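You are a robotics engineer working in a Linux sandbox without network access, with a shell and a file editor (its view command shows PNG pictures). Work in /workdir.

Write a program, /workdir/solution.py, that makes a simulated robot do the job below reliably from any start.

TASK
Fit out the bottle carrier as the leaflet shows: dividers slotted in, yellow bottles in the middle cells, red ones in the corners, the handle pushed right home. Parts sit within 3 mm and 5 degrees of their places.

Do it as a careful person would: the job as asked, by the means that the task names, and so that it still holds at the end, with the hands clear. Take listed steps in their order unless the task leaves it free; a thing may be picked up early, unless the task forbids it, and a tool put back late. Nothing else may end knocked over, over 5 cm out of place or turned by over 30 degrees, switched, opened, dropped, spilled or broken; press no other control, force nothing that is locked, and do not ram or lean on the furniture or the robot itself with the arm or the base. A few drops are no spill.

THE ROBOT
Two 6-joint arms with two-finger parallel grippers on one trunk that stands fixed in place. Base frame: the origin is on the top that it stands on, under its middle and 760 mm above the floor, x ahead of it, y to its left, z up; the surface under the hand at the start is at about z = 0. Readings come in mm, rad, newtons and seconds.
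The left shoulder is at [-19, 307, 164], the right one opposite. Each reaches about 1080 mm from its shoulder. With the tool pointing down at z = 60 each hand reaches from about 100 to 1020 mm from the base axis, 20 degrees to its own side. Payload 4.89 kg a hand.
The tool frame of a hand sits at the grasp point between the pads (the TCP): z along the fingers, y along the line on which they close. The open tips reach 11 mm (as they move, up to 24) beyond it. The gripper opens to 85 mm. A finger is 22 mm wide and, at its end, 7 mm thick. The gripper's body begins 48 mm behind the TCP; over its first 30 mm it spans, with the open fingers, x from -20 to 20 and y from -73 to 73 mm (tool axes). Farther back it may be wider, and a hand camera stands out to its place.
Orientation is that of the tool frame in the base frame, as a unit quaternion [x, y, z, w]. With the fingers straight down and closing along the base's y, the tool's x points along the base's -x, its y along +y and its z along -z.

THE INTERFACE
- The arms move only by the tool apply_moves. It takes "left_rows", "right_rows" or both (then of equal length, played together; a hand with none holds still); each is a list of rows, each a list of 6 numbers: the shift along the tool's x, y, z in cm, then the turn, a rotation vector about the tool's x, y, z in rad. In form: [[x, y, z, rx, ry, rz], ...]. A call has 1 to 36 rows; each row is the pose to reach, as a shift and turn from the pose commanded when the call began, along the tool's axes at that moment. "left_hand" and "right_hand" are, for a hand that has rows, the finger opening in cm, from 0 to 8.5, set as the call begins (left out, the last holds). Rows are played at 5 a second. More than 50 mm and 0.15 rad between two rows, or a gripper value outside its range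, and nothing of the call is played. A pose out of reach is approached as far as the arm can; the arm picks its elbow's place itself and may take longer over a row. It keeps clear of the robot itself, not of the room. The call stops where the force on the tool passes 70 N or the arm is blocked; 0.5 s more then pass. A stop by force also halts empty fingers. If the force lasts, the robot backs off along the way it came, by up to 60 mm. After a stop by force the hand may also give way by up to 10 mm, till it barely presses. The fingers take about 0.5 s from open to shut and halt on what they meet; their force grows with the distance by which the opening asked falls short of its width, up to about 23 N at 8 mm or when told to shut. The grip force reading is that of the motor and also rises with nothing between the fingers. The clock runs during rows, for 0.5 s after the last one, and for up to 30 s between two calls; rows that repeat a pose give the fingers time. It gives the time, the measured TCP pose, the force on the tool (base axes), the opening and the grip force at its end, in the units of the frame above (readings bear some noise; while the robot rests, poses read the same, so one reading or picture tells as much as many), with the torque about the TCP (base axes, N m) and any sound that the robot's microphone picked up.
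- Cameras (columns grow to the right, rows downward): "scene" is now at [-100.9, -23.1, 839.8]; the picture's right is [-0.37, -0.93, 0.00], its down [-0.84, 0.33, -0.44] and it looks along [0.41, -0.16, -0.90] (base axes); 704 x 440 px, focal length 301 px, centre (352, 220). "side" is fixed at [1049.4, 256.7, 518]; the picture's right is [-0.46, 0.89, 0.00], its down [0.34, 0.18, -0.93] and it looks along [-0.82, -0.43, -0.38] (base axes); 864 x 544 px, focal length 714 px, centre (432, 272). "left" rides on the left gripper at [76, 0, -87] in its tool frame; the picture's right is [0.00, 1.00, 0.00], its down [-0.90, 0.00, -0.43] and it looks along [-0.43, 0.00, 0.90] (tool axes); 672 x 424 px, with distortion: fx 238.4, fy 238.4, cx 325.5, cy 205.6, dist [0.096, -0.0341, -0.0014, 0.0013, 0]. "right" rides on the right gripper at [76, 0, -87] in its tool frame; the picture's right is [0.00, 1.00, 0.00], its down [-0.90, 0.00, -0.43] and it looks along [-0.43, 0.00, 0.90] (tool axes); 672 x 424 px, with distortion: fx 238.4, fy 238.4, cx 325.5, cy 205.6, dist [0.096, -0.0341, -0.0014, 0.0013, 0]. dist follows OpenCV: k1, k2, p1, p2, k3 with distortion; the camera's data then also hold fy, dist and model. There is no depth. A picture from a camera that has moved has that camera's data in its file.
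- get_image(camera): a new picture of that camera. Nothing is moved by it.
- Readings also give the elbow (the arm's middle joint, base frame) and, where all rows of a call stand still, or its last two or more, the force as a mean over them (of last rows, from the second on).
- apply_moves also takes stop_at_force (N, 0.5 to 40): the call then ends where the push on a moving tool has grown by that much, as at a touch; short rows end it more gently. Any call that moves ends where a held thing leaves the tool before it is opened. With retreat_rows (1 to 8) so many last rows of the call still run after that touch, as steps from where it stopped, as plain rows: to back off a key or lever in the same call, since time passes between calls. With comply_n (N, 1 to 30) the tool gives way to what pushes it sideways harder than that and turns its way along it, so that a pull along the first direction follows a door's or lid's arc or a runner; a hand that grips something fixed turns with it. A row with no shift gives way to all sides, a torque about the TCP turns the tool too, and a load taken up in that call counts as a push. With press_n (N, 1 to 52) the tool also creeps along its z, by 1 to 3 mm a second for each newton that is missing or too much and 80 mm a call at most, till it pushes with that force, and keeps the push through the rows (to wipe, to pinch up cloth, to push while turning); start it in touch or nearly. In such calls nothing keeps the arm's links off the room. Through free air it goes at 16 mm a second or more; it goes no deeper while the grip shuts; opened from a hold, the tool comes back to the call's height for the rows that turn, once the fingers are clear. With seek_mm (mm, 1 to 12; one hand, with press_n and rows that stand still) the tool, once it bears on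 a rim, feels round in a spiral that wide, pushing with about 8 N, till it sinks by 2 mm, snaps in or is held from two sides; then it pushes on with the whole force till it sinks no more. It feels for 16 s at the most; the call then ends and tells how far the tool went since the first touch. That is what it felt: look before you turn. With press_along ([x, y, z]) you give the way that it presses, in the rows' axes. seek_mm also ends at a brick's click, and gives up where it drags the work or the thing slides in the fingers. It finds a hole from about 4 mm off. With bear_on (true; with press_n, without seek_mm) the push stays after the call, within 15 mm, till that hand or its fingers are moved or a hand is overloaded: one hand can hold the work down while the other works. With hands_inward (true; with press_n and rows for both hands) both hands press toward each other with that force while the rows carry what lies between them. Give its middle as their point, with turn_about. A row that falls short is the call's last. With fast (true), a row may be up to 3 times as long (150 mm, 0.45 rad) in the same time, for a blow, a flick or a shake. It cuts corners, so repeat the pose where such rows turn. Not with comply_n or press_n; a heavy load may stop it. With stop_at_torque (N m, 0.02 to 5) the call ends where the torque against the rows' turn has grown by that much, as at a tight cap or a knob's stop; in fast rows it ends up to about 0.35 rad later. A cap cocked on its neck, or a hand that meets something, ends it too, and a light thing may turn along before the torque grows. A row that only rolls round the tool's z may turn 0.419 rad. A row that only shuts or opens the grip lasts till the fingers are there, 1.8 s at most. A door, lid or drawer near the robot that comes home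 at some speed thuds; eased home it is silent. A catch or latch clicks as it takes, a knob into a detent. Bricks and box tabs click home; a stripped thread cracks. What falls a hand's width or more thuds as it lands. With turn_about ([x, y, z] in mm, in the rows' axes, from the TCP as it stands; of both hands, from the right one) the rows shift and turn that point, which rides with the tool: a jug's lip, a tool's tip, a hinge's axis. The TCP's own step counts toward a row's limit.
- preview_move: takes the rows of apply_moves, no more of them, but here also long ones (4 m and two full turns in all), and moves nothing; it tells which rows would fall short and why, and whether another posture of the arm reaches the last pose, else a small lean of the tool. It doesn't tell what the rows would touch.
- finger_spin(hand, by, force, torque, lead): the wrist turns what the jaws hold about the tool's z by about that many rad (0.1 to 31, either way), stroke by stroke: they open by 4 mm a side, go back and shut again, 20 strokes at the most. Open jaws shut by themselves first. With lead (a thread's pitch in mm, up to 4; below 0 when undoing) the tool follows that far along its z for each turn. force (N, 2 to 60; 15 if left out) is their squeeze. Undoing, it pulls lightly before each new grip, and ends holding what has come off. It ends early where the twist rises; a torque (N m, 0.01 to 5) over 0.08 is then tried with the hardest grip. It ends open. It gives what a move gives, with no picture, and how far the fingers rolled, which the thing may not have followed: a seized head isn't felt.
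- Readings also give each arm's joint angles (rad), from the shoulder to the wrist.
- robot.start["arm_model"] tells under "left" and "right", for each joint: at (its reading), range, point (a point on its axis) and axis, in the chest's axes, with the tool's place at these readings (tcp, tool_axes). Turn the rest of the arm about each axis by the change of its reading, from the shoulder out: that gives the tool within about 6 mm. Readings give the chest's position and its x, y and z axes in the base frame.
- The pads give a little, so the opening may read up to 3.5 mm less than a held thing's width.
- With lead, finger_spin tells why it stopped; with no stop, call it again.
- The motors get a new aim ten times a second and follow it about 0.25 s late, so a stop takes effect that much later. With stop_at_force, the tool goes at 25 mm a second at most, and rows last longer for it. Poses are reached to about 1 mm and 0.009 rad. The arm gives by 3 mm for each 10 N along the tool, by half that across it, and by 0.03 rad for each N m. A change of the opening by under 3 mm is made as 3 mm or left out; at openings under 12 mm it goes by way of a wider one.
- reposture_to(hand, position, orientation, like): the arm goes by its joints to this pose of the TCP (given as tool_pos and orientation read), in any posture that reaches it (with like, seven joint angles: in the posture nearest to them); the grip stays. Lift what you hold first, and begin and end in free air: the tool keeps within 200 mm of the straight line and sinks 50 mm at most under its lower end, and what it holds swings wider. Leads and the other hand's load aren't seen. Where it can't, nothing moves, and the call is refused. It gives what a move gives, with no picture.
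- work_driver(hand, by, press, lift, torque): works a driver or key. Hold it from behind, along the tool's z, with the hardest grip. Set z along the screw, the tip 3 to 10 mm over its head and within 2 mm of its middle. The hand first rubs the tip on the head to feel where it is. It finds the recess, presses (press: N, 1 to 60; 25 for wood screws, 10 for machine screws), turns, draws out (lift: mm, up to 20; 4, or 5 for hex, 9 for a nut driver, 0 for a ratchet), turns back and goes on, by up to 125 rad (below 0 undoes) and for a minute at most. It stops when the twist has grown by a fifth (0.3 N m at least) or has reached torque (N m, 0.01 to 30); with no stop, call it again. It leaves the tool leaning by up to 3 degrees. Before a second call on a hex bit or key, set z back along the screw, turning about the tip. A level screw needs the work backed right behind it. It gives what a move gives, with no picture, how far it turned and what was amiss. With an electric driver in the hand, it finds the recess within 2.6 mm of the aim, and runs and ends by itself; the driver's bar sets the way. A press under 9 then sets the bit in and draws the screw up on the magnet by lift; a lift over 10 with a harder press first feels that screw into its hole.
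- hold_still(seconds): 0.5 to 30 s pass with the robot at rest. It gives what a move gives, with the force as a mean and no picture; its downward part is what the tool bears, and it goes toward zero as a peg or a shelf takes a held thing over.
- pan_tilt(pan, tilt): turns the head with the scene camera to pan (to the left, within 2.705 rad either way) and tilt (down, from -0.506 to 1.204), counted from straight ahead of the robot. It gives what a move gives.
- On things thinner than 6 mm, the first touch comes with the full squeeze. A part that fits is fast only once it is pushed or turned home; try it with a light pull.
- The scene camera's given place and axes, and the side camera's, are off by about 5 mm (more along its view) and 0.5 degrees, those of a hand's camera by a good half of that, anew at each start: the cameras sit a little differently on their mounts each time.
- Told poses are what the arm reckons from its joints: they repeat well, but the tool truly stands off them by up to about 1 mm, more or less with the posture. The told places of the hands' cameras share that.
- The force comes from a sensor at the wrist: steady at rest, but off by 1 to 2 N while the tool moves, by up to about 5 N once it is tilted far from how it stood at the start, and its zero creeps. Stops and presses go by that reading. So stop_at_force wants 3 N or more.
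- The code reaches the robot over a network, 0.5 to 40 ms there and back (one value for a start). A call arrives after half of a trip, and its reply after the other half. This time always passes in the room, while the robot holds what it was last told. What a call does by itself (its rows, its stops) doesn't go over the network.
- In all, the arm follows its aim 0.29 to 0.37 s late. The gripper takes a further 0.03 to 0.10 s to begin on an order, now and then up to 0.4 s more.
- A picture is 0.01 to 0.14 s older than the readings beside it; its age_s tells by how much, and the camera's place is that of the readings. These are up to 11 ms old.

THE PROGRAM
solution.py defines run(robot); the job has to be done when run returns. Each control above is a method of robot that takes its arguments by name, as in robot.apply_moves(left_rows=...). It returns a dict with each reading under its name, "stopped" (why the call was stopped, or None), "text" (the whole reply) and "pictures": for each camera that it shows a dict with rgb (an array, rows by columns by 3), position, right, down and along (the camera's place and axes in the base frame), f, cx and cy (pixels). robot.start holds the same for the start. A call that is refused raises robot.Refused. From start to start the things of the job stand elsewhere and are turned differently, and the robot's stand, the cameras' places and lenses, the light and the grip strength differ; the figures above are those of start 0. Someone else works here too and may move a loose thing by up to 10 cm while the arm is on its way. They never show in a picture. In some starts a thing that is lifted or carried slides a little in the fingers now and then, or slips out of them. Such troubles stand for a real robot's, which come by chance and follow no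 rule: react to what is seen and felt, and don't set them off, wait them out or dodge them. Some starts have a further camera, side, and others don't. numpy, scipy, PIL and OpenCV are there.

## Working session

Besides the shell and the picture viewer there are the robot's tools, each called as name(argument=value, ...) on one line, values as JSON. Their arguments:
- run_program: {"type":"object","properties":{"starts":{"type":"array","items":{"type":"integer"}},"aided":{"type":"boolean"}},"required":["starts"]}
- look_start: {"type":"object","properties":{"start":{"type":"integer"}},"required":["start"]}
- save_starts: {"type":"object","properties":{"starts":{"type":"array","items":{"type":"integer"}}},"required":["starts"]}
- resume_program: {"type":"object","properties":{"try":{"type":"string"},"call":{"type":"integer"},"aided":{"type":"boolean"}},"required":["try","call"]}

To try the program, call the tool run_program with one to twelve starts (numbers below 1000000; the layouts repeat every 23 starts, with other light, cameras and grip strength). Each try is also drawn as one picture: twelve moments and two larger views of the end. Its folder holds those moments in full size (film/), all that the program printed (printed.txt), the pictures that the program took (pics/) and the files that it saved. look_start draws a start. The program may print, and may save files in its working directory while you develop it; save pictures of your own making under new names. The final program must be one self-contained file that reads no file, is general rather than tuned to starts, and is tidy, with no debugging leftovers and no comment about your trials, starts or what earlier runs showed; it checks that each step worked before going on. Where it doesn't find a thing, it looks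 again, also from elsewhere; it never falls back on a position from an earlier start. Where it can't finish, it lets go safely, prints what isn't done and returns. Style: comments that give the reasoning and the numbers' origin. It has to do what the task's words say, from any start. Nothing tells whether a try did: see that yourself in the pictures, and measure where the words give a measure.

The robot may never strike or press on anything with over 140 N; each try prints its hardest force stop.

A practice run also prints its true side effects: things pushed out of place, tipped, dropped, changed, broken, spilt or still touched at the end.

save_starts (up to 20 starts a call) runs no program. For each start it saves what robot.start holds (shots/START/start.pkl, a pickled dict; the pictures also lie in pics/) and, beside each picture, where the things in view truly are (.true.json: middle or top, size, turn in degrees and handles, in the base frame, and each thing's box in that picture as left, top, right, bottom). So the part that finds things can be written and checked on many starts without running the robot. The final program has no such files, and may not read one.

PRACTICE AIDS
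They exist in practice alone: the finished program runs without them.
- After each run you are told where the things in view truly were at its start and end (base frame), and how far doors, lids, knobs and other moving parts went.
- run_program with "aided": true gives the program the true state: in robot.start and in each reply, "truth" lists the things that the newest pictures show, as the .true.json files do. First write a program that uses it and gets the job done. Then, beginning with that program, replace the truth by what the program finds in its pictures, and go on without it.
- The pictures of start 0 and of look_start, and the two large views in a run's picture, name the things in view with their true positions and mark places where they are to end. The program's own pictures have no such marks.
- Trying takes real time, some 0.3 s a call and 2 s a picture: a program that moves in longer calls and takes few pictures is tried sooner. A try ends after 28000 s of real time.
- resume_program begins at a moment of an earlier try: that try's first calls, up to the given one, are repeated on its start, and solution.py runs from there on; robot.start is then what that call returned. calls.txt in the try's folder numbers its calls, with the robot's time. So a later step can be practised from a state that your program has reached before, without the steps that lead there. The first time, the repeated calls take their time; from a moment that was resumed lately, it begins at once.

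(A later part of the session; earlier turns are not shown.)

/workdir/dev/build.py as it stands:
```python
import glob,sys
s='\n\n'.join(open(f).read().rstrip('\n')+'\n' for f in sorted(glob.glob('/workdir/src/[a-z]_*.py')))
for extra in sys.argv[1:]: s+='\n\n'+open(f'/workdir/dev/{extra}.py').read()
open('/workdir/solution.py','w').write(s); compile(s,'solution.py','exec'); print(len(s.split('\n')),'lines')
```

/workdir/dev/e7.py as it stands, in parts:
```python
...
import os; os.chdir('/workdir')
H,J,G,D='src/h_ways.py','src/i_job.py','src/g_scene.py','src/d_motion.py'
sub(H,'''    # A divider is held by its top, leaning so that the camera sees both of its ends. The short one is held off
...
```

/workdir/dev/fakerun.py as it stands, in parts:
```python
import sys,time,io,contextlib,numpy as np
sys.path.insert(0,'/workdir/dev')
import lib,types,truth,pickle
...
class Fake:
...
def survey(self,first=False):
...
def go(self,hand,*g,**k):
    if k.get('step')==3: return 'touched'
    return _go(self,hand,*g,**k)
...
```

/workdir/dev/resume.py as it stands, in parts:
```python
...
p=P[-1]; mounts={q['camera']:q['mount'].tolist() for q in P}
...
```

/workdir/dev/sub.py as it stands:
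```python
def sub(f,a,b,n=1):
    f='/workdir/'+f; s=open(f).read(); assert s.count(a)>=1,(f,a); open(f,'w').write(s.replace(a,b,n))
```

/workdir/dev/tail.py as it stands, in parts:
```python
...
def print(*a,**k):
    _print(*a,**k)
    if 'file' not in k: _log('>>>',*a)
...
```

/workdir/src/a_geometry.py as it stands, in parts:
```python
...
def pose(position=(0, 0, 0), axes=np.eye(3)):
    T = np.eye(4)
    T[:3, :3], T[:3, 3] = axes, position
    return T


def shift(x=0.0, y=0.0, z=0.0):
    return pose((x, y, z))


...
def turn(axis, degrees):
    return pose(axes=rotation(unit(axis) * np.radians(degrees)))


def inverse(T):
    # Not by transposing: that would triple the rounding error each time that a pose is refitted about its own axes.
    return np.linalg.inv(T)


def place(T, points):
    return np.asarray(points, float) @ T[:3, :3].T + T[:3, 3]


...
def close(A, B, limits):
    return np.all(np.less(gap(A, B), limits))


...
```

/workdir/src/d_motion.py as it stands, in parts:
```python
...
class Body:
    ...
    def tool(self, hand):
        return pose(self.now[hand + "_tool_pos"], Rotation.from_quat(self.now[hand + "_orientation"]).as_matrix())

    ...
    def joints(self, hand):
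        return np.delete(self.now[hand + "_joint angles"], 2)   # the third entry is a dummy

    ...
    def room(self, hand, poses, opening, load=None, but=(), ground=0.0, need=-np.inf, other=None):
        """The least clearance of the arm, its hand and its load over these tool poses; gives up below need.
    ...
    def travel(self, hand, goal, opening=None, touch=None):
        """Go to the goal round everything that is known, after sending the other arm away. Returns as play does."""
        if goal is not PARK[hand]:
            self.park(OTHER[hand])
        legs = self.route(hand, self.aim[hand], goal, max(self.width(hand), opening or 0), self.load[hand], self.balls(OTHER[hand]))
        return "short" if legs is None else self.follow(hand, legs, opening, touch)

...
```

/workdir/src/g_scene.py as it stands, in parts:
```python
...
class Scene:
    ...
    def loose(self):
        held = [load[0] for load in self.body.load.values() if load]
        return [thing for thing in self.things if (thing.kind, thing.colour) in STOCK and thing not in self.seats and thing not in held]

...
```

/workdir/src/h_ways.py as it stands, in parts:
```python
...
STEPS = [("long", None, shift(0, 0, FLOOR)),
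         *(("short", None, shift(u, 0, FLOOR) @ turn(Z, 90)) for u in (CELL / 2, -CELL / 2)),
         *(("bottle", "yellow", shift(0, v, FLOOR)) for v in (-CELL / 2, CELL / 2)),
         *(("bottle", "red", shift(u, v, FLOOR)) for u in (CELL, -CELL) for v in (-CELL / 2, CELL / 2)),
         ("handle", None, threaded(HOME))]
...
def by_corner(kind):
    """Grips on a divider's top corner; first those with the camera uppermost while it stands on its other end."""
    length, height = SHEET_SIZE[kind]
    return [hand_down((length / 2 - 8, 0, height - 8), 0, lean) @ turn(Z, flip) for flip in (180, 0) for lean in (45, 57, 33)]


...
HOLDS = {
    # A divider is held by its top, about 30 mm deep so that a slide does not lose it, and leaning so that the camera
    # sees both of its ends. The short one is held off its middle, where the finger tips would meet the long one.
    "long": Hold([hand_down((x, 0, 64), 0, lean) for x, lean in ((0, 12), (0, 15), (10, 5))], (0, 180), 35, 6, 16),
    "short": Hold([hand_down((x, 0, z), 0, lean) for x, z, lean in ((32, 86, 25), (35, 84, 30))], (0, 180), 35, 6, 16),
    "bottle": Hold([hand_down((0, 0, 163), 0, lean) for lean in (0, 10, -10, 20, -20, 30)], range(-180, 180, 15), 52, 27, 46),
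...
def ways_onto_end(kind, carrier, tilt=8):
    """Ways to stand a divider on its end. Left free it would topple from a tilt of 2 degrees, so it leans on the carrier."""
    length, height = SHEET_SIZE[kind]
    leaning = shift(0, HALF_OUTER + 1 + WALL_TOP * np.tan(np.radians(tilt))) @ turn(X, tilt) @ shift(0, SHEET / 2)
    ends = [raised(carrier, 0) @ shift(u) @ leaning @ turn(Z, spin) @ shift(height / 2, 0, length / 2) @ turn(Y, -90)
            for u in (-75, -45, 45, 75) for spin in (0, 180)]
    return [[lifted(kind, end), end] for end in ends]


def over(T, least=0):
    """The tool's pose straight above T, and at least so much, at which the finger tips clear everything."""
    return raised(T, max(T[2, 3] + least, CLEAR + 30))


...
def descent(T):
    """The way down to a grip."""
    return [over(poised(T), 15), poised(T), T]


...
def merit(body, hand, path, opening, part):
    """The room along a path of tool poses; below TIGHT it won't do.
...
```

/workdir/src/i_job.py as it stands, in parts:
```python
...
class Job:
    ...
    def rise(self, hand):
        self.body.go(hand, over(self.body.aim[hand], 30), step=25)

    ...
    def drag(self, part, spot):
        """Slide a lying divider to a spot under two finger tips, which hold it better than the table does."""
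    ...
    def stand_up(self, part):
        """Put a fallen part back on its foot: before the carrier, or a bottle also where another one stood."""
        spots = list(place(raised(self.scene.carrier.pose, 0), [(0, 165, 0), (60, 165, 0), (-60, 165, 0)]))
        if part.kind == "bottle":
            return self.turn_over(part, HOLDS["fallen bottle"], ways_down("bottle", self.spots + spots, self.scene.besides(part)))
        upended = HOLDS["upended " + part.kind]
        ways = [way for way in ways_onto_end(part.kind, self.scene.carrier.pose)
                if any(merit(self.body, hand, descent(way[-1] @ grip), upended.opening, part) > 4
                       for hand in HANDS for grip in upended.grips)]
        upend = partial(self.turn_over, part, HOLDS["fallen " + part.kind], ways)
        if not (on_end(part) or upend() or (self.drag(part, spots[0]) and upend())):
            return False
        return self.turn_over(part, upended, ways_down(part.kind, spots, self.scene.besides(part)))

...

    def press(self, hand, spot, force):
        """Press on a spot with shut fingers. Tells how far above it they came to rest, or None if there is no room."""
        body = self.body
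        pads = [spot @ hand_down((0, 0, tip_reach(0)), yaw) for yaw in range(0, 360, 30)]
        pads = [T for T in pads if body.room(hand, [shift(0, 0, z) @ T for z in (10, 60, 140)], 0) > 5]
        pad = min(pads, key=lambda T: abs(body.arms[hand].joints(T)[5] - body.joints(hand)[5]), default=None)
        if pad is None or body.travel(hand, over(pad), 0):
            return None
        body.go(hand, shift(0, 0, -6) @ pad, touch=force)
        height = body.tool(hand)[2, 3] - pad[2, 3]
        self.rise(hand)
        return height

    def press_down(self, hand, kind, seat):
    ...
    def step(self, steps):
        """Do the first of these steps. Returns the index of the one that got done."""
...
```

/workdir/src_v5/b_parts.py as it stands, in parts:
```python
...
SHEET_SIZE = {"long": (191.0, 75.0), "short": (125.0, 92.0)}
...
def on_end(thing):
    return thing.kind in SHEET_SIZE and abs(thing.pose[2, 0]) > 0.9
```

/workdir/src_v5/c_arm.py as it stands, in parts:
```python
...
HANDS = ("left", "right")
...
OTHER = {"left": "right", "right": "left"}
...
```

```bash
cd /workdir/dev; cat > e8.py <<'E'
from sub import sub
import os; os.chdir('/workdir')
J='src/i_job.py'
sub(J,'''        pads = [T for T in pads if body.room(hand, [shift(0, 0, z) @ T for z in (10, 60, 140)], 0) > 5]
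        pad = min(pads, key=lambda T: abs(body.arms[hand].joints(T)[5] - body.joints(hand)[5]), default=None)
        if pad is None or body.travel(hand, over(pad), 0):
            return None
        body.go(hand, shift(0, 0, -6) @ pad, touch=force)
        height = body.tool(hand)[2, 3] - pad[2, 3]
        self.rise(hand)
        return height
''','''        for hand in (nearer, OTHER[nearer]):
            free = [T for T in pads if body.room(hand, [shift(0, 0, z) @ T for z in (10, 60, 140)], 0) > 5]
            pad = min(free, key=lambda T: abs(body.arms[hand].joints(T)[5] - body.joints(hand)[5]), default=None)
            if free and not body.travel(hand, over(pad), 0):
                body.go(hand, shift(0, 0, -6) @ pad, touch=force)
                height = body.tool(hand)[2, 3] - pad[2, 3]
                self.rise(hand)
                return height
        return None
''')
sub(J,'def press(self, hand, spot, force):','def press(self, nearer, spot, force):')
E
python e8.py; (python fakerun.py $(seq 0 11) > f1.txt 2>&1 &) ; python fakerun.py $(seq 12 22) > f2.txt 2>&1; sleep 15; cat f1.txt f2.txt
```

```text
0 t 577 calls 155 cpu 16 lL11/12 sL9/30 sL9/30 bR11/20 bR12/0 bR12/0 bR12/0 bR10/20 bR10/10 hR4/10 hR12/0 The carrier is fitted out. | 
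1 t 565 calls 155 cpu 12 lL10/12 sL9/30 sL9/30 bR11/10 bR12/0 bR12/0 bR12/0 bR9/20 bR11/10 hL6/8 hL12/0 The carrier is fitted out. | 
2 t 564 calls 154 cpu 13 lL10/12 sL9/30 sL9/30 bR11/20 bR12/0 bR12/0 bR12/0 bR9/20 bR10/20 hR5/10 hR12/0 The carrier is fitted out. | 
3 t 565 calls 154 cpu 13 lL10/12 sL9/30 sL9/30 bR10/20 bR12/0 bR12/0 bR12/0 bR9/20 bR10/20 hR4/10 hR12/0 The carrier is fitted out. | 
4 t 564 calls 154 cpu 15 lL10/5 sL9/30 sL9/30 bR10/30 bR11/10 bR12/0 bR12/0 bR9/20 bR10/20 hR6/0 hR12/0 The carrier is fitted out. | 
5 t 562 calls 154 cpu 14 lL10/12 sL9/30 sL9/30 bL5/30 bR11/0 bR10/20 bR12/0 bR12/0 bR9/20 bR10/20 hR3/8 hR12/0 The carrier is fitted out. | 
6 t 603 calls 165 cpu 15 lL10/12 sL9/30 sL9/30 bR10/20 bR12/0 bR12/0 bR11/20 bR11/10 bR0/37 bR12/0 hR4/10 hR12/0 The carrier is fitted out. | 
7 t 573 calls 154 cpu 12 lL11/12 sL9/30 sL9/30 bR11/20 bR12/0 bR12/0 bR12/0 bR9/20 bR10/20 hR6/0 hR12/0 The carrier is fitted out. | 
8 t 576 calls 156 cpu 10 lL10/5 sL9/30 sL9/30 bR12/0 bR12/0 bR12/0 bR12/0 bR12/0 bR8/30 hL6/13 hL12/0 The carrier is fitted out. | 
9 t 567 calls 156 cpu 9 lL10/12 sL9/30 sL9/30 bR12/0 bR12/0 bR12/0 bR12/0 bR10/10 bR12/0 hL9/10 hL12/0 The carrier is fitted out. | 
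10 t 564 calls 154 cpu 10 lL10/12 sL9/30 sL9/30 bR11/20 bR12/0 bR12/0 bR12/0 bR9/20 bR10/20 hR3/13 hR12/0 The carrier is fitted out. | 
11 t 570 calls 156 cpu 9 lL11/12 sL9/30 sL9/30 bR12/0 bR12/0 bR12/0 bR12/0 bR12/0 bR10/20 hL9/0 hL12/0 The carrier is fitted out. | 
12 t 572 calls 156 cpu 12 lL10/12 sL9/30 sL9/30 bR12/0 bR12/0 bR12/0 bR12/0 bR10/10 bR12/0 hL7/0 hL12/0 The carrier is fitted out. | 
13 t 574 calls 155 cpu 15 lL10/5 sL9/30 sL9/30 bR11/20 bR12/0 bR12/0 bR12/0 bR9/20 bR10/20 hR5/10 hR12/0 The carrier is fitted out. | 
14 t 574 calls 156 cpu 12 lL10/5 sL9/30 sL9/30 bR12/0 bR12/0 bR12/0 bR12/0 bR12/0 bR9/20 hL6/13 hL12/0 The carrier is fitted out. | 
15 t 606 calls 166 cpu 14 lL10/12 sL9/30 sL9/30 bR12/10 bR12/0 bR12/0 bR10/20 bR12/0 bR10/30 bL12/0 hL6/8 hL12/0 The carrier is fitted out. | 
16 t 562 calls 155 cpu 12 lL10/5 sL9/30 sL9/30 bR12/10 bR12/0 bR12/0 bR12/0 bR12/0 bR10/20 hL6/8 hL12/0 The carrier is fitted out. | 
17 t 576 calls 155 cpu 16 lL10/5 sL9/30 sL9/30 bR11/20 bR12/0 bR12/0 bR12/0 bR9/20 bR10/20 hR3/13 hR12/0 The carrier is fitted out. | 
18 t 568 calls 156 cpu 12 lL10/12 sL9/30 sL9/30 bR12/0 bR12/0 bR12/0 bR12/0 bR9/20 bR12/0 hL9/0 hL12/0 The carrier is fitted out. | 
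19 t 572 calls 156 cpu 12 lL10/12 sL9/30 sL9/30 bR12/0 bR12/0 bR12/0 bR12/0 bR12/0 bR10/20 hL9/0 hL12/0 The carrier is fitted out. | 
20 t 576 calls 155 cpu 13 lL10/12 sL9/30 sL9/30 bR10/20 bR12/0 bR12/0 bR12/0 bR9/20 bR10/20 hR3/8 hR12/0 The carrier is fitted out. | 
21 t 560 calls 153 cpu 10 lL10/12 sL9/30 sL9/30 bR10/20 bR12/0 bR12/0 bR12/0 bR9/20 bR10/20 hR6/0 hR12/0 The carrier is fitted out. | 
22 t 561 calls 154 cpu 11 lL10/5 sL9/30 sL9/30 bR11/20 bR12/0 bR12/0 bR12/0 bR9/20 bR10/20 hR6/0 hR12/0 The carrier is fitted out. | 
```

```bash
cd /workdir/dev; (python t_fall.py 1 12 > f1.txt 2>&1 &) ; python t_fall.py 2 12 > f2.txt 2>&1; sleep 10; cat f1.txt f2.txt
```

```text
8 long 346 101 288 l-inf lL1/0 lL5/45 lL11/46 lR12/12 ok cpu 2 t 146
3 long 375 29 96 lL4/45 lR10/46 lL12/12 ok cpu 2 t 144
3 short 380 -46 174 s-inf sR6/0 s-inf there is no room to stand it up cpu 0 t 28
0 short 413 -20 26 sR2/30 sL11/34 sR9/30 ok cpu 2 t 144
3 long 410 27 262 lL4/37 lL11/46 lR12/12 ok cpu 2 t 124
0 long 387 -49 68 lR5/45 lL11/46 lR12/12 ok cpu 2 t 141
3 short 431 -63 170 sL2/37 sL6/34 sL9/30 ok cpu 3 t 156
8 short 401 83 166 s-inf sL6/0 s-inf there is no room to stand it up cpu 0 t 25
8 long 386 22 91 lL5/45 lR11/46 lL12/12 ok cpu 2 t 134
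0 long 405 72 254 lL5/45 lL11/46 lR12/12 ok cpu 2 t 124
3 short 382 -21 181 s-inf sR6/0 s-inf there is no room to stand it up cpu 0 t 27
3 long 422 -19 261 lR4/45 lR10/46 lL12/12 ok cpu 2 t 127
3 short 420 -53 36 sR2/30 sL11/34 sR9/30 ok cpu 3 t 179
3 short 392 -43 173 s-inf sR6/0 s-inf there is no room to stand it up cpu 0 t 28
12 short 400 104 -12 sL2/30 sL6/34 sL9/30 ok cpu 2 t 137
8 short 368 22 187 s-inf sL6/0 s-inf there is no room to stand it up cpu 1 t 24
3 short 432 15 147 s-inf sL5/0 s-inf there is no room to stand it up cpu 0 t 24
0 short 401 3 177 s-inf sL6/0 s-inf there is no room to stand it up cpu 0 t 23
3 long 378 91 306 lL5/45 lL11/46 lR12/12 ok cpu 2 t 126
0 short 406 -9 175 s-inf sR6/0 s-inf there is no room to stand it up cpu 0 t 27
0 short 429 80 182 sR1/30 sL11/34 sR9/30 ok cpu 2 t 148
3 short 414 3 165 s-inf sL5/0 s-inf there is no room to stand it up cpu 0 t 23
0 short 396 -50 178 s-inf sR6/0 s-inf there is no room to stand it up cpu 0 t 28
3 short 380 18 204 s-inf sL6/0 sL1/30 sL6/34 sL9/30 ok cpu 3 t 149
```

```bash
cd /workdir/dev; cat > t_lean.py <<'E'
from fakerun import *
n=int(sys.argv[1]); kind=sys.argv[2]
f=Fake(n); job=Job(f); job.scene.survey(first=True); b=job.body; C=job.scene.carrier.pose
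if kind=='short':
    t=[t for t in b.things if t.kind=='long'][0]; t.pose=C@STEPS[0][2]; job.scene.seats[t]=STEPS[0][2]
    t=[t for t in b.things if t.kind=='short'][0]; t.pose=C@STEPS[1][2]; job.scene.seats[t]=STEPS[1][2]
part=[t for t in job.scene.loose() if t.kind==kind][0]
part.pose=pose((390,C[1,3],3))@turn(Z,180)@turn(X,-90)@shift(0,0,-SHEET_SIZE[kind][1]/2)
up=HOLDS['upended '+kind]; fh=HOLDS['fallen '+kind]
for way in ways_onto_end(kind,C):
    E=inverse(C)@way[-1]
    print('u',round(place(E,(0,0,SHEET_SIZE[kind][1]/2))[0]),'top dir',E[0,2].round(),
      'regrasp',[[round(float(max(merit(b,h,descent(way[-1]@g),up.opening,part),-9))) for g in up.grips] for h in HANDS],
      'put',[[round(float(max(merit(b,h,[T@g for T in way],fh.release+4,part),-9))) for g in fh.grips] for h in HANDS])
for yaw in (0,180,90):
  part.pose=pose((390,C[1,3],3))@turn(Z,yaw)@turn(X,-90)@shift(0,0,-SHEET_SIZE[kind][1]/2)
  for s in (0,180): print('take',yaw,s,[[round(float(max(merit(b,h,descent(part.pose@turn(Z,s)@g),fh.opening,part),-9))) for g in fh.grips] for h in HANDS])
print(b.arms['left'].range)
E
python t_lean.py 3 short; python t_lean.py 3 long
```

```text
u -75 top dir -1.0 regrasp [[-9, -9, -9, -9, -9, -9], [-9, -9, -9, -9, -9, -9]] put [[-9, 9, -9, 9, -9, 9], [-9, 9, -9, 9, -9, 9]]
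u -75 top dir 1.0 regrasp [[-9, 11, -9, -9, 5, -9], [-9, 11, -9, -9, 5, -9]] put [[9, -9, 9, -9, 9, -9], [9, -9, 9, -9, 9, -9]]
u -45 top dir -1.0 regrasp [[-9, -9, -9, -9, -9, -9], [-9, -9, -9, -9, -9, -9]] put [[-9, 9, -9, 9, -9, 9], [-9, 9, -9, 9, -9, 9]]
u -45 top dir 1.0 regrasp [[-9, 6, -9, -9, 6, -9], [-9, 6, -9, -9, 6, -9]] put [[9, -9, 9, -9, 9, -9], [9, -9, 9, -9, 9, -9]]
u 45 top dir -1.0 regrasp [[-9, 2, -9, -9, 2, -9], [-9, 2, -9, -9, 2, -9]] put [[-9, 9, -9, 9, -9, -9], [-9, 9, -9, 9, -9, -9]]
u 45 top dir 1.0 regrasp [[-9, -9, -9, -9, -9, -9], [-9, -9, -9, -9, -9, -9]] put [[9, -9, 9, -9, -9, -9], [9, -9, -9, -9, -9, -9]]
u 75 top dir -1.0 regrasp [[-9, -9, -9, -9, -9, -9], [-9, -9, -9, -9, -9, -9]] put [[-9, 9, -9, 9, -9, -9], [-9, 9, -9, 9, -9, -9]]
u 75 top dir 1.0 regrasp [[-9, -9, -9, -9, -9, -9], [-9, -9, -9, -9, -9, -9]] put [[-9, -9, -9, -9, -9, -9], [-9, -9, -9, -9, -9, -9]]
take 0 0 [[5, -9, 6, -9, 5, -9], [-9, -9, 6, -9, 5, -9]]
take 0 180 [[-9, -9, -9, -9, -9, -9], [-9, -9, -9, -9, -9, -9]]
take 180 0 [[-9, -9, -9, -9, -9, -9], [-9, -9, -9, -9, -9, -9]]
take 180 180 [[-9, -9, -9, -9, -9, 4], [-9, -9, -9, -9, -9, 4]]
take 90 0 [[-9, -9, 3, -9, 4, -9], [-9, -9, 3, -9, 4, -9]]
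take 90 180 [[-9, -9, -9, -9, -9, 4], [-9, -9, -9, -9, -9, -9]]
[[-2.97  2.97]
 [-1.66  1.95]
 [ 0.03  2.86]
 [-1.15  4.76]
 [-2.97  2.97]
 [-3.05  3.05]]
u -75 top dir -1.0 regrasp [[1, -9, 2, 1, -9, 2], [1, -9, 2, 1, -9, 2]] put [[-9, 12, -9, 12, -9, 11], [-9, 12, -9, 12, -9, 11]]
u -75 top dir 1.0 regrasp [[11, 11, 11, 11, 11, -9], [11, 11, 11, 11, 11, 8]] put [[12, -9, 12, -9, 11, -9], [12, -9, 12, -9, 11, -9]]
u -45 top dir -1.0 regrasp [[-9, -9, -9, -9, -9, -9], [-9, -9, -9, -9, -9, -9]] put [[-9, 11, -9, 11, -9, 11], [-9, 11, -9, 11, -9, 11]]
u -45 top dir 1.0 regrasp [[11, 11, 3, 11, 11, -9], [11, 11, 3, 11, 11, 3]] put [[11, -9, 11, -9, 11, -9], [11, -9, 11, -9, 11, -9]]
u 45 top dir -1.0 regrasp [[11, 11, 3, 11, 11, 3], [11, 11, 3, 11, 11, 3]] put [[-9, 11, -9, 11, -9, 11], [-9, 11, -9, 11, -9, -9]]
u 45 top dir 1.0 regrasp [[-9, -9, -9, -9, -9, -9], [-9, -9, -9, -9, -9, -9]] put [[11, -9, 11, -9, 11, -9], [11, -9, 11, -9, -9, -9]]
u 75 top dir -1.0 regrasp [[11, 11, 11, 11, 11, 8], [11, 11, 11, 11, 11, 8]] put [[-9, -9, -9, -9, -9, -9], [-9, -9, -9, -9, -9, -9]]
u 75 top dir 1.0 regrasp [[-9, -9, -9, -9, -9, -9], [-9, -9, -9, -9, -9, -9]] put [[-9, -9, -9, -9, -9, -9], [-9, -9, -9, -9, -9, -9]]
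take 0 0 [[-9, -9, -9, -9, 6, -9], [-9, -9, -9, -9, 6, -9]]
take 0 180 [[-9, -9, -9, -9, -9, -9], [-9, -9, -9, -9, -9, -9]]
take 180 0 [[-9, -9, -9, -9, -9, -9], [-9, -9, -9, -9, -9, -9]]
take 180 180 [[-9, -9, -9, -9, -9, 6], [-9, -9, -9, -9, -9, 6]]
take 90 0 [[-9, -9, 6, -9, 6, -9], [6, -9, 6, -9, 6, -9]]
take 90 180 [[-9, -9, -9, 6, -9, 6], [-9, -9, -9, -9, -9, -9]]
[[-2.97  2.97]
 [-1.66  1.95]
 [ 0.03  2.86]
 [-1.15  4.76]
 [-2.97  2.97]
 [-3.05  3.05]]
```

```bash
cd /workdir/dev; python - <<'E'
from sub import sub
sub('/workdir/src/h_ways.py','for u in (-75, -45, 45, 75)','for u in (-95, -75, -50, -25, 0, 25, 50, 75, 95)')
sub('/workdir/src/h_ways.py','for lean in (45, 57, 33)]','for lean in (45, 57, 68, 33)]')
E
python t_lean.py 3 short | grep "^u"; python t_lean.py 8 short | grep "^u"
```

```text
u -75 top dir -1.0 regrasp [[-9, -9, -9, -9, -9, -9], [-9, -9, -9, -9, -9, -9]] put [[-9, 9, -9, 9, -9, 9], [-9, 9, -9, 9, -9, 9]]
u -75 top dir 1.0 regrasp [[-9, 11, -9, -9, 5, -9], [-9, 11, -9, -9, 5, -9]] put [[9, -9, 9, -9, 9, -9], [9, -9, 9, -9, 9, -9]]
u -45 top dir -1.0 regrasp [[-9, -9, -9, -9, -9, -9], [-9, -9, -9, -9, -9, -9]] put [[-9, 9, -9, 9, -9, 9], [-9, 9, -9, 9, -9, 9]]
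u -45 top dir 1.0 regrasp [[-9, 6, -9, -9, 6, -9], [-9, 6, -9, -9, 6, -9]] put [[9, -9, 9, -9, 9, -9], [9, -9, 9, -9, 9, -9]]
u 45 top dir -1.0 regrasp [[-9, 2, -9, -9, 2, -9], [-9, 2, -9, -9, 2, -9]] put [[-9, 9, -9, 9, -9, -9], [-9, 9, -9, 9, -9, -9]]
u 45 top dir 1.0 regrasp [[-9, -9, -9, -9, -9, -9], [-9, -9, -9, -9, -9, -9]] put [[9, -9, 9, -9, -9, -9], [9, -9, -9, -9, -9, -9]]
u 75 top dir -1.0 regrasp [[-9, -9, -9, -9, -9, -9], [-9, -9, -9, -9, -9, -9]] put [[-9, 9, -9, 9, -9, -9], [-9, 9, -9, 9, -9, -9]]
u 75 top dir 1.0 regrasp [[-9, -9, -9, -9, -9, -9], [-9, -9, -9, -9, -9, -9]] put [[-9, -9, -9, -9, -9, -9], [-9, -9, -9, -9, -9, -9]]
u -75 top dir -1.0 regrasp [[-9, -9, -9, -9, -9, -9], [-9, -9, -9, -9, -9, -9]] put [[-9, 9, -9, 9, -9, 9], [-9, 9, -9, 9, -9, 9]]
u -75 top dir 1.0 regrasp [[-9, 11, -9, -9, 5, -9], [-9, 11, -9, -9, 5, -9]] put [[9, -9, 9, -9, 9, -9], [9, -9, 9, -9, 9, -9]]
u -45 top dir -1.0 regrasp [[-9, -9, -9, -9, -9, -9], [-9, -9, -9, -9, -9, -9]] put [[-9, 9, -9, 9, -9, 9], [-9, 9, -9, 9, -9, 9]]
u -45 top dir 1.0 regrasp [[-9, 6, -9, -9, 6, -9], [-9, 6, -9, -9, 6, -9]] put [[9, -9, 9, -9, 9, -9], [9, -9, 9, -9, 9, -9]]
u 45 top dir -1.0 regrasp [[-9, 2, -9, -9, 2, -9], [-9, 2, -9, -9, 2, -9]] put [[-9, 9, -9, 9, -9, 9], [-9, 9, -9, 9, -9, 9]]
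u 45 top dir 1.0 regrasp [[-9, -9, -9, -9, -9, -9], [-9, -9, -9, -9, -9, -9]] put [[9, -9, 9, -9, 9, -9], [9, -9, 9, -9, 9, -9]]
u 75 top dir -1.0 regrasp [[-9, -9, -9, -9, -9, -9], [-9, -9, -9, -9, -9, -9]] put [[-9, 9, -9, 9, -9, 9], [-9, 9, -9, 9, -9, 9]]
u 75 top dir 1.0 regrasp [[-9, -9, -9, -9, -9, -9], [-9, -9, -9, -9, -9, -9]] put [[9, -9, 9, -9, 9, -9], [9, -9, 9, -9, 9, -9]]Traceback (most recent call last):
  File "<stdin>", line 2, in <module>
  File "/workdir/dev/sub.py", line 2, in sub
    f='/workdir/'+f; s=open(f).read(); assert s.count(a)>=1,(f,a); open(f,'w').write(s.replace(a,b,n))
                       ~~~~^^^
FileNotFoundError: [Errno 2] No such file or directory: '/workdir//workdir/src/h_ways.py'
```

```bash
cd /workdir/dev; python - <<'E'
from sub import sub
sub('src/h_ways.py','for u in (-75, -45, 45, 75)','for u in (-95, -75, -55, -40, -25, 0, 25, 40, 55, 75, 95)')
sub('src/h_ways.py','for lean in (45, 57, 33)]','for lean in (45, 57, 68, 33)]')
E
python t_lean.py 3 short | grep "^u" | sed 's/-9/./g'; python t_lean.py 8 short | grep "^u"| sed 's/-9/./g'
```

```text
u .5 top dir -1.0 regrasp [[4, 6, 8, 2, 4, 6, 8, 2], [4, 6, 8, 2, 4, 6, 8, 2]] put [[., 9, ., 9, ., 9], [., 9, ., 9, ., 9]]
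u .5 top dir 1.0 regrasp [[10, 11, 11, ., 5, 11, 11, .], [4, 11, 11, ., 4, 11, 11, .]] put [[9, ., 9, ., 9, .], [9, ., 9, ., 9, .]]
u -75 top dir -1.0 regrasp [[., ., ., ., ., ., ., .], [., ., ., ., ., ., ., .]] put [[., 9, ., 9, ., 9], [., 9, ., 9, ., 9]]
u -75 top dir 1.0 regrasp [[., 11, 11, ., ., 5, 11, .], [., 11, 11, ., ., 5, 11, .]] put [[9, ., 9, ., 9, .], [9, ., 9, ., 9, .]]
u -55 top dir -1.0 regrasp [[., ., ., ., ., ., ., .], [., ., ., ., ., ., ., .]] put [[., 9, ., 9, ., 9], [., 9, ., 9, ., 9]]
u -55 top dir 1.0 regrasp [[., 11, 11, ., ., 5, 11, .], [., 11, 11, ., ., 5, 11, .]] put [[9, ., 9, ., 9, .], [9, ., 9, ., 9, .]]
u -40 top dir -1.0 regrasp [[., ., ., ., ., ., ., .], [., ., ., ., ., ., ., .]] put [[., 9, ., 9, ., 9], [., 9, ., 9, ., 9]]
u -40 top dir 1.0 regrasp [[., 4, 11, ., ., 4, 11, .], [., 4, 11, ., ., 4, 11, .]] put [[9, ., 9, ., 9, .], [9, ., 9, ., 9, .]]
u -25 top dir -1.0 regrasp [[., ., ., ., ., ., ., .], [., ., ., ., ., ., ., .]] put [[., 9, ., 9, ., 9], [., 9, ., 9, ., 9]]
u -25 top dir 1.0 regrasp [[., ., 9, ., ., ., 9, .], [., ., 9, ., ., ., 9, .]] put [[9, ., 9, ., 9, .], [9, ., 9, ., 9, .]]
u 0 top dir -1.0 regrasp [[., ., ., ., ., ., ., .], [., ., ., ., ., ., ., .]] put [[., 9, ., 9, ., 9], [., 9, ., 9, ., 9]]
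u 0 top dir 1.0 regrasp [[., ., ., ., ., ., ., .], [., ., ., ., ., ., ., .]] put [[9, ., 9, ., ., .], [9, ., 9, ., ., .]]
u 25 top dir -1.0 regrasp [[., ., 9, ., ., ., 9, .], [., ., 9, ., ., ., 9, .]] put [[., 9, ., 9, ., 4], [., 9, ., 9, ., 4]]
u 25 top dir 1.0 regrasp [[., ., ., ., ., ., ., .], [., ., ., ., ., ., ., .]] put [[9, ., 9, ., ., .], [9, ., 9, ., ., .]]
u 40 top dir -1.0 regrasp [[., 4, 9, ., ., 4, 9, .], [., 4, 9, ., ., 4, 9, .]] put [[., 9, ., 9, ., .], [., 9, ., 9, ., .]]
u 40 top dir 1.0 regrasp [[., ., ., ., ., ., ., .], [., ., ., ., ., ., ., .]] put [[9, ., 9, ., ., .], [9, ., 9, ., ., .]]
u 55 top dir -1.0 regrasp [[., ., ., ., ., ., ., .], [., ., ., ., ., ., ., .]] put [[., 9, ., 9, ., .], [., 9, ., 9, ., .]]
u 55 top dir 1.0 regrasp [[., ., ., ., ., ., ., .], [., ., ., ., ., ., ., .]] put [[3, ., 5, ., ., .], [3, ., ., ., ., .]]
u 75 top dir -1.0 regrasp [[., ., ., ., ., ., ., .], [., ., ., ., ., ., ., .]] put [[., 9, ., 9, ., .], [., 9, ., 9, ., .]]
u 75 top dir 1.0 regrasp [[., ., ., ., ., ., ., .], [., ., ., ., ., ., ., .]] put [[., ., ., ., ., .], [., ., ., ., ., .]]
u 95 top dir -1.0 regrasp [[5, 11, 11, ., 5, 11, 11, .], [10, 11, 11, ., 5, 11, 11, .]] put [[., ., ., 3, ., .], [., ., ., ., ., .]]
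u 95 top dir 1.0 regrasp [[., ., ., ., ., ., ., .], [., ., ., ., ., ., ., .]] put [[., ., ., ., ., .], [., ., ., ., ., .]]
u .5 top dir -1.0 regrasp [[4, 6, 8, ., 4, 6, 8, .], [4, 6, 8, 2, 4, 6, 8, .]] put [[., 9, ., 9, ., 9], [., 9, ., 9, ., 9]]
u .5 top dir 1.0 regrasp [[10, 11, 11, ., 5, 11, 11, .], [., 11, 11, ., ., 11, 11, .]] put [[9, ., 9, ., 9, .], [9, ., 9, ., 9, .]]
u -75 top dir -1.0 regrasp [[., ., ., ., ., ., ., .], [., ., ., ., ., ., ., .]] put [[., 9, ., 9, ., 9], [., 9, ., 9, ., 9]]
u -75 top dir 1.0 regrasp [[., 11, 11, ., ., 5, 11, .], [., 11, 11, ., ., 5, 11, .]] put [[9, ., 9, ., 9, .], [9, ., 9, ., 9, .]]
u -55 top dir -1.0 regrasp [[., ., ., ., ., ., ., .], [., ., ., ., ., ., ., .]] put [[., 9, ., 9, ., 9], [., 9, ., 9, ., 9]]
u -55 top dir 1.0 regrasp [[., 11, 11, ., ., 5, 11, .], [., 11, 11, ., ., 5, 11, .]] put [[9, ., 9, ., 9, .], [9, ., 9, ., 9, .]]
u -40 top dir -1.0 regrasp [[., ., ., ., ., ., ., .], [., ., ., ., ., ., ., .]] put [[., 9, ., 9, ., 9], [., 9, ., 9, ., 9]]
u -40 top dir 1.0 regrasp [[., 4, 11, ., ., 4, 11, .], [., 4, 11, ., ., 4, 11, .]] put [[9, ., 9, ., 9, .], [9, ., 9, ., 9, .]]
u -25 top dir -1.0 regrasp [[., ., ., ., ., ., ., .], [., ., ., ., ., ., ., .]] put [[., 9, ., 9, ., 9], [., 9, ., 9, ., 9]]
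u -25 top dir 1.0 regrasp [[., ., 9, ., ., ., 9, .], [., ., 9, ., ., ., 9, .]] put [[9, ., 9, ., 9, .], [9, ., 9, ., 9, .]]
u 0 top dir -1.0 regrasp [[., ., ., ., ., ., ., .], [., ., ., ., ., ., ., .]] put [[., 9, ., 9, ., 9], [., 9, ., 9, ., 9]]
u 0 top dir 1.0 regrasp [[., ., ., ., ., ., ., .], [., ., ., ., ., ., ., .]] put [[9, ., 9, ., 9, .], [9, ., 9, ., 9, .]]
u 25 top dir -1.0 regrasp [[., ., 9, ., ., ., 9, .], [., ., 9, ., ., ., 9, .]] put [[., 9, ., 9, ., 9], [., 9, ., 9, ., 9]]
u 25 top dir 1.0 regrasp [[., ., ., ., ., ., ., .], [., ., ., ., ., ., ., .]] put [[9, ., 9, ., 9, .], [9, ., 9, ., 9, .]]
u 40 top dir -1.0 regrasp [[., 4, 9, ., ., 4, 9, .], [., 4, 9, ., ., 4, 9, .]] put [[., 9, ., 9, ., 9], [., 9, ., 9, ., 9]]
u 40 top dir 1.0 regrasp [[., ., ., ., ., ., ., .], [., ., ., ., ., ., ., .]] put [[9, ., 9, ., 9, .], [9, ., 9, ., 9, .]]
u 55 top dir -1.0 regrasp [[., ., ., ., ., ., ., .], [., ., ., ., ., ., ., .]] put [[., 9, ., 9, ., 9], [., 9, ., 9, ., 9]]
u 55 top dir 1.0 regrasp [[., ., ., ., ., ., ., .], [., ., ., ., ., ., ., .]] put [[9, ., 9, ., 9, .], [9, ., 9, ., 9, .]]
u 75 top dir -1.0 regrasp [[., ., ., ., ., ., ., .], [., ., ., ., ., ., ., .]] put [[., 9, ., 9, ., 9], [., 9, ., 9, ., 9]]
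u 75 top dir 1.0 regrasp [[., ., ., ., ., ., ., .], [., ., ., ., ., ., ., .]] put [[9, ., 9, ., 9, .], [9, ., 9, ., 9, .]]
u 95 top dir -1.0 regrasp [[4, 11, 11, ., 4, 11, 11, .], [10, 11, 11, ., 5, 11, 11, .]] put [[., 9, ., 9, ., 9], [., 9, ., 9, ., 9]]
u 95 top dir 1.0 regrasp [[., ., ., ., ., ., ., .], [., ., ., ., ., ., ., .]] put [[9, ., 9, ., ., .], [9, ., 9, ., ., .]]
```

```bash
cd /workdir/dev; python - <<'E'
from sub import sub
sub('src/h_ways.py','for u in (-95, -75, -55, -40, -25, 0, 25, 40, 55, 75, 95)','for u in (-70, -45, 45, 70)')
sub('src/h_ways.py','for lean in (45, 57, 68, 33)]','for lean in (45, 57, 68)]')
E
(python t_fall.py 1 20 > f1.txt 2>&1 &) ; python t_fall.py 2 20 > f2.txt 2>&1; sleep 10; cat f1.txt f2.txt
```

```text
8 long 346 101 288 l-inf lL1/0 lL5/45 lL11/46 lR12/12 ok cpu 2 t 146
3 long 375 29 96 lL4/45 lR10/46 lL12/12 ok cpu 2 t 144
3 short 380 -46 174 s-inf sR6/0 s-inf there is no room to stand it up cpu 1 t 28
0 short 413 -20 26 sR2/30 sL11/34 sR9/30 ok cpu 3 t 144
3 long 410 27 262 lL4/37 lL11/46 lR12/12 ok cpu 2 t 124
0 long 387 -49 68 lR5/45 lL11/46 lR12/12 ok cpu 2 t 139
3 short 431 -63 170 sL2/37 sL10/23 sR9/30 ok cpu 3 t 159
8 short 401 83 166 sL3/45 sR3/23 sR9/30 ok cpu 3 t 138
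8 long 386 22 91 lL5/45 lR11/46 lL12/12 ok cpu 2 t 133
0 long 405 72 254 lL5/45 lL11/46 lR12/12 ok cpu 2 t 124
3 short 382 -21 181 s-inf sR6/0 s-inf there is no room to stand it up cpu 0 t 27
3 long 422 -19 261 lR4/45 lR10/46 lL12/12 ok cpu 2 t 127
12 long 436 -43 294 lR5/45 lR10/46 lL12/12 ok cpu 2 t 130
8 short 395 -66 198 sR3/37 sR3/23 sR9/30 ok cpu 3 t 151
8 long 427 49 286 lL5/45 lL11/46 lR12/12 ok cpu 2 t 121
12 short 421 -59 194 sR2/30 sR2/23 sL9/30 ok cpu 3 t 136
8 short 374 -69 175 sR2/37 sR3/23 sR9/30 ok cpu 3 t 143
8 short 400 -2 151 sR2/37 sR3/23 sR9/30 ok cpu 3 t 153
12 short 425 44 13 s-inf sL6/0 sL3/37 sL10/23 sR9/30 ok cpu 3 t 166
8 short 407 -47 0 sR2/30 sL10/34 sR9/30 ok cpu 2 t 144
3 short 420 -53 36 sR2/30 sL11/34 sR9/30 ok cpu 3 t 179
3 short 392 -43 173 s-inf sR6/0 s-inf there is no room to stand it up cpu 0 t 28
12 short 400 104 -12 sL4/45 sR2/23 sL9/30 ok cpu 3 t 161
8 short 368 22 187 sL3/37 sR3/23 sR9/30 ok cpu 3 t 144
3 short 432 15 147 s-inf sL5/0 sR2/37 sR3/23 sL9/30 ok cpu 4 t 175
0 short 401 3 177 s-inf sL6/0 s-inf there is no room to stand it up cpu 0 t 23
3 long 378 91 306 lL5/45 lL11/46 lR12/12 ok cpu 2 t 126
0 short 406 -9 175 s-inf sR6/0 s-inf there is no room to stand it up cpu 1 t 27
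0 short 429 80 182 sL4/45 sR3/23 sL9/30 ok cpu 3 t 135
3 short 414 3 165 s-inf sL5/0 s-inf there is no room to stand it up cpu 0 t 23
0 short 396 -50 178 s-inf sR6/0 s-inf there is no room to stand it up cpu 0 t 28
3 short 380 18 204 sL3/45 sR3/23 sL9/30 ok cpu 3 t 154
12 long 413 33 100 lL5/45 lR11/46 lL12/12 ok cpu 3 t 135
12 long 355 54 97 l-inf lL4/0 lR5/45 lL11/46 lR12/12 ok cpu 3 t 163
0 short 432 71 -2 sL4/45 sL10/23 sR9/30 ok cpu 3 t 130
8 short 421 -50 203 sR2/30 sR3/23 sR9/30 ok cpu 3 t 137
3 short 388 -69 -9 s-inf sR6/0 sR2/30 sL11/34 sR9/30 ok cpu 3 t 164
3 short 430 103 193 sL3/37 sR3/23 sL9/30 ok cpu 3 t 136
0 short 415 -58 -21 s-inf sR6/0 sR2/30 sL11/34 sR9/30 ok cpu 2 t 185
8 long 429 86 108 lL5/45 lR11/46 lL12/12 ok cpu 2 t 136
```

```bash
cd /workdir/dev; python - <<'E'
from sub import sub
sub('src/i_job.py','''        if not (on_end(part) or upend() or (self.drag(part, spots[0]) and upend())):
''','''        roomiest = min(spots, key=lambda spot: abs(spot[1] + 50))    # there a leaning hand is between leaflet and tableware
        if not (on_end(part) or upend() or (self.drag(part, roomiest) and upend())):
''')
E
(python t_fall.py 1 30 > f1.txt 2>&1 &) ; python t_fall.py 2 30 > f2.txt 2>&1; sleep 10; cat f1.txt f2.txt | grep -c ok;  cat f1.txt f2.txt | grep  "inf"
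```

```text
60
8 long 346 101 288 l-inf lL1/0 lR4/37 lR10/46 lL12/12 ok cpu 2 t 158
3 short 380 -46 174 s-inf sR6/0 sL4/45 sR3/23 sL9/30 ok cpu 3 t 171
3 short 382 -21 181 s-inf sR6/0 sL4/45 sR3/23 sL9/30 ok cpu 3 t 171
12 short 425 44 13 s-inf sL6/0 sR3/37 sL10/34 sR9/30 ok cpu 2 t 167
8 long 364 34 101 l-inf lL4/0 lR5/45 lL11/46 lR12/12 ok cpu 2 t 166
0 long 370 45 269 l-inf lL6/0 lL5/45 lL11/46 lR12/12 ok cpu 2 t 144
3 short 392 -43 173 s-inf sR6/0 sL4/45 sR3/23 sL9/30 ok cpu 3 t 171
3 short 432 15 147 s-inf sL5/0 sL3/37 sR3/23 sL9/30 ok cpu 3 t 160
0 short 401 3 177 s-inf sL6/0 sL4/45 sR3/23 sL9/30 ok cpu 3 t 163
0 short 406 -9 175 s-inf sR6/0 sL4/45 sR3/23 sL9/30 ok cpu 3 t 171
3 short 414 3 165 s-inf sL5/0 sL1/37 sR3/23 sL9/30 ok cpu 3 t 160
0 short 396 -50 178 s-inf sR6/0 sL4/45 sR3/23 sL9/30 ok cpu 3 t 172
12 long 355 54 97 l-inf lL4/0 lR5/45 lL11/46 lR12/12 ok cpu 2 t 167
3 short 388 -69 -9 s-inf sR6/0 sL4/45 sL10/23 sR9/30 ok cpu 2 t 175
0 short 415 -58 -21 s-inf sR6/0 sL3/37 sL10/23 sR9/30 ok cpu 3 t 167
3 short 435 -42 187 s-inf sR4/0 sL3/45 sR3/23 sL9/30 ok cpu 5 t 167
```

```bash
cd /workdir/dev; cat x_flat.py; echo ----; cat x_drop.py; echo ---; cat x_short.py; grep -n ">>>\|=== \|^PIC.*look_down\|CHOSE" ../runs/038_start104/log.txt | head -50
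```

```text
def truth(job,tag):
    job.scene.look('right')
    t=[t for t in _S['truth'] if t['name']=='short divider' and t['centre'][0]>310]
    print(tag,[(x['centre'],x['yaw'],x['tilt']) for x in t],job.body.now['right_tool_pos'],job.body.now['right_force'],job.body.width('right'))
    return t[0] if t else None
def trial(job):
    b=job.body; hand='right'; job.scene.look('scene')
    t=[t for t in _S['truth'] if t['name']=='short divider' and t['centre'][0]>310][0]
    P=pose((*t['centre'][:2],3))@turn(Z,t['yaw']+180)@shift(0,-46,0)@turn(X,-90)
    part=Thing('short',P)
    tip=tip_reach(54)
    def tool(z,lean=45): return part.pose@turn(X,90)@hand_down((0,65,z),180,lean)@shift(11,0,-tip)
    print(b.travel(hand,over(tool(0)),60))
    for rise,op in ((0.8,0),(0,0),(0,51)):
        b.grip(hand,60)
        for z in (100,40):
            b.go(hand,tool(z)); v=job.scene.look(hand); f=refit([v],part,job.scene.things,5); part.pose=f.pose
        b.go(hand,tool(10)); print(b.go(hand,tool(-3),step=3,touch=5)); z0=(b.tool(hand)@shift(-11,0,tip))[2,3]; print('corner at',z0)
        b.go(hand,shift(0,0,rise)@b.tool(hand)); b.grip(hand,op); truth(job,'shut'); A=b.aim[hand]
        print(b.go(hand,shift(0,0,15)@b.aim[hand],step=12)); truth(job,'lifted')
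        for k in range(3):
            b.now=b.robot.hold_still(seconds=6); truth(job,'held')
        b.go(hand,A,touch=5)
    # a finger lengthwise in the slot
    b.grip(hand,60); b.go(hand,tool(60)); op=66; tip=tip_reach(op)
    def tool2(x,z): return part.pose@turn(X,90)@hand_down((x,19,z),90,0)@shift(0,0,-tip)
    print(b.travel(hand,tool2(36.4,100),op))
    for z in (100,40):
        b.go(hand,tool2(36.4,z)); v=job.scene.look(hand); f=refit([v],part,job.scene.things,5); part.pose=f.pose
    for dx in (0,.3,-.3,.6,-.6,.9,-.9,1.2,-1.2):
        b.go(hand,tool2(36.4+dx,8)); b.go(hand,tool2(36.4+dx,-5),step=3,touch=4); print(dx,(b.tool(hand)@shift(0,0,tip))[2,3],b.width(hand)); b.go(hand,tool2(36.4+dx,8))
    truth(job,'end')
----
def show(job,tag):
    r=job.body.robot.hold_still(seconds=2); job.scene.look('scene')
    print(tag,[(t['name'].split()[1][0]+t['name'].split()[-1][0],[round(c) for c in t['centre']],t['tilt']) for t in _S['truth'] if t['name'].startswith(('small','bottle carrier','long','short','carrier h')) and 'leaf' not in t['name']],r['text'].count('thud'))
def drop(job,hand,T):
    job.carry(hand,aloft('bottle',T)); job.move(hand,T,step=25); part=job.body.load[hand][0]
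    job.hold=job.hold._replace(release=85); job.release(hand); job.rise(hand); job.body.things.remove(part); job.body.park(hand); job.body.now=job.body.robot.pan_tilt(pan=0.,tilt=1.15)
def trial(job):
    C=job.scene.carrier.pose; hand='right'
    for k,at in enumerate(DROPS):
        if k:
            part,plan=job.pick('bottle','red',STEPS[5][2]); job.take(part,plan,HOLDS['bottle']); hand=plan.hand
        T=job.held_pose(hand); T=pose(place(C,at) if len(at)==3 else (*job.origin[:2,3],at[0]),T[:3,:3])
        drop(job,hand,T); show(job,at)
DROPS=[(0,72,110),(63,56,110),(-63,12,110)]
---
def trial(job):
    b,s=job.body,job.scene; h='left'; part=b.load[h][0]
    seat=STEPS[1][2]; rel=inverse(s.carrier.pose)@part.pose
    if rel[:3,0]@seat[:3,0]<0: seat=seat@turn(Z,180)
    for off,pitch in ((1,0),(2,0),(3,0),(0,0),(1.5,0),(-1,0),(2.5,0),(1,2),(1,-2),(4,0),(0.5,0),(-2,0)):
        job.sight(h); C0=s.carrier.pose; G0=b.load[h][1]
        e=shift(off)@turn(Y,pitch)
        job.move(h,C0@raised(seat,93)@e,touch=8); job.sight(h); C0=s.carrier.pose; G0=b.load[h][1]
        r=job.move(h,C0@raised(seat,93)@e,C0@raised(seat,68)@e,touch=6); F=b.now['left_force']; M=b.now['left_torque']
        job.sight(h); now=inverse(s.carrier.pose@seat)@part.pose
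        print('off',off,'pitch',pitch,r,'foot',_r(now[:3,3]),'pitch',_r(np.degrees(rotation_vector(now)[1])),'slid',_r(np.degrees(rotation_vector(b.load[h][1]@inverse(G0))[1])),'carrier',_r((inverse(C0@seat)@s.carrier.pose@seat)[:2,3]),F,M)
        b.go(h,raised(b.aim[h],195),touch=20)
5:PIC 001_look_down scene look_down<survey cpu 0
50:=== STEP ('long', None) [0.0, 0.0, 8.0]
51:CHOSE long [389.0, 249.0, 51.0] 7.4 ('left', [0.0, 0.0, 74.0], 'lean', 15.0) cpu 13
105:=== STEP ('short', None) [33.0, 0.0, 8.0]
106:CHOSE short [267.0, 261.0, 60.0] 5.5 ('left', [25.0, 0.0, 97.0], 'lean', 25.0) cpu 15
107:CHOSE short [264.0, 172.0, 60.0] 5.5 ('left', [-25.0, 0.0, 97.0], 'lean', 25.0) cpu 16
134:>>> The short divider: it slipped from the fingers. Looking again.
139:PIC 020_look_down scene look_down<survey<_step cpu 17
172:CHOSE short [267.0, 262.0, 60.0] 5.5 ('left', [-25.0, 0.0, 97.0], 'lean', 25.0) cpu 24
173:CHOSE short [265.0, 264.0, 46.0] 5.5 ('left', [-25.0, 0.0, 97.0], 'lean', 25.0) cpu 25
183:>>> The short divider: it is not where it was. Looking again.
186:PIC 026_look_down scene look_down<survey<_step cpu 25
219:CHOSE short [267.0, 262.0, 61.0] 5.5 ('left', [-25.0, 0.0, 97.0], 'lean', 25.0) cpu 32
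220:CHOSE short [266.0, 263.0, 46.0] -inf None cpu 32
275:=== STEP ('short', None) [-33.0, 0.0, 8.0]
276:CHOSE short [266.0, 263.0, 46.0] -inf None cpu 33
277:>>> The short divider: there is no room to take it and bring it to its place. Looking again.
280:PIC 037_look_down scene look_down<survey<_step cpu 33
313:CHOSE short [368.0, -98.0, 2.0] 1.6 ('right', [-0.0, -22.0, 65.0], 'lean', 30.0) cpu 43
346:>>> The short divider: it slipped from the fingers. Looking again.
351:PIC 044_look_down scene look_down<survey<_step cpu 44
384:CHOSE short [368.0, -65.0, 2.0] 2.2 ('right', [-3.0, -22.0, 65.0], 'lean', 37.0) cpu 54
425:CHOSE short [390.0, -76.0, 61.0] 9.5 ('right', [-54.0, 0.0, 84.0], 'lean', 33.0) cpu 56
457:CHOSE short [390.0, -16.0, 41.0] 4.9 ('left', [25.0, 0.0, 97.0], 'lean', 24.0) cpu 58
471:>>> The short divider: it is not where it was. Looking again.
474:PIC 058_look_down scene look_down<survey<_step cpu 61
506:CHOSE short [390.0, -12.0, 45.0] 4.7 ('left', [25.0, 0.0, 97.0], 'lean', 25.0) cpu 67
524:>>> The short divider: it slipped from the fingers. Looking again.
529:PIC 065_look_down scene look_down<survey<_step cpu 67
562:CHOSE short [349.0, 23.0, 3.0] -inf None cpu 78
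563:CHOSE short [349.0, 23.0, 3.0] 4.2 ('left', [0.0, -24.0, 46.0], 'lean', 0.0) cpu 78
582:CHOSE short [389.0, -17.0, 3.0] 4.4 ('left', [6.0, -21.0, 65.0], 'lean', 45.0) cpu 80
619:CHOSE short [389.0, 43.0, 62.0] 9.0 ('left', [54.0, 0.0, 84.0], 'lean', 33.0) cpu 82
637:>>> The short divider: it has been moved. Looking again.
642:PIC 078_look_down scene look_down<survey<_step cpu 84
675:CHOSE short [394.0, -25.0, 2.0] 3.1 ('right', [3.0, -22.0, 65.0], 'lean', 37.0) cpu 96
711:CHOSE short [391.0, -17.0, 61.0] 10.0 ('right', [54.0, 0.0, 84.0], 'lean', 33.0) cpu 98
724:>>> The short divider: it has been moved. Looking again.
727:PIC 088_look_down scene look_down<survey<_step cpu 100
760:CHOSE short [361.0, 46.0, 10.0] -inf None cpu 109
761:CHOSE short [361.0, 46.0, 10.0] 8.3 ('left', [0.0, -24.0, 46.0], 'lean', 5.0) cpu 109
780:CHOSE short [389.0, -16.0, 10.0] 9.5 ('left', [-6.0, -21.0, 65.0], 'lean', 50.0) cpu 110
794:>>> The short divider: it has been moved. Looking again.
797:PIC 096_look_down scene look_down<survey<_step cpu 113
830:CHOSE short [363.0, 46.0, 3.0] -inf None cpu 122
831:CHOSE short [363.0, 46.0, 3.0] 4.3 ('left', [0.0, -24.0, 46.0], 'lean', 0.0) cpu 122
850:CHOSE short [390.0, -16.0, 3.0] 4.7 ('left', [-6.0, -21.0, 65.0], 'lean', 45.0) cpu 123
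887:CHOSE short [390.0, -75.0, 63.0] 9.7 ('right', [-54.0, 0.0, 84.0], 'lean', 33.0) cpu 125
924:CHOSE short [390.0, -15.0, 41.0] 4.7 ('left', [-25.0, 0.0, 97.0], 'lean', 26.0) cpu 130
938:>>> The short divider: it has been moved. Looking again.
```

```bash
cd /workdir/dev; cat > x_div.py <<'E'
def trial(job):
    job.scene.survey()
    left=[s for s in STEPS[:3] if not any(close(s[2],q,(5,190)) and p.kind==s[0] for p,q in job.scene.seats.items())]
    while left: left.pop(job.step(left))
    print('dividers done')
E
python resume.py 038_start104 20 x_div
```

```text
2002 lines
try 038_start104 call 63
```

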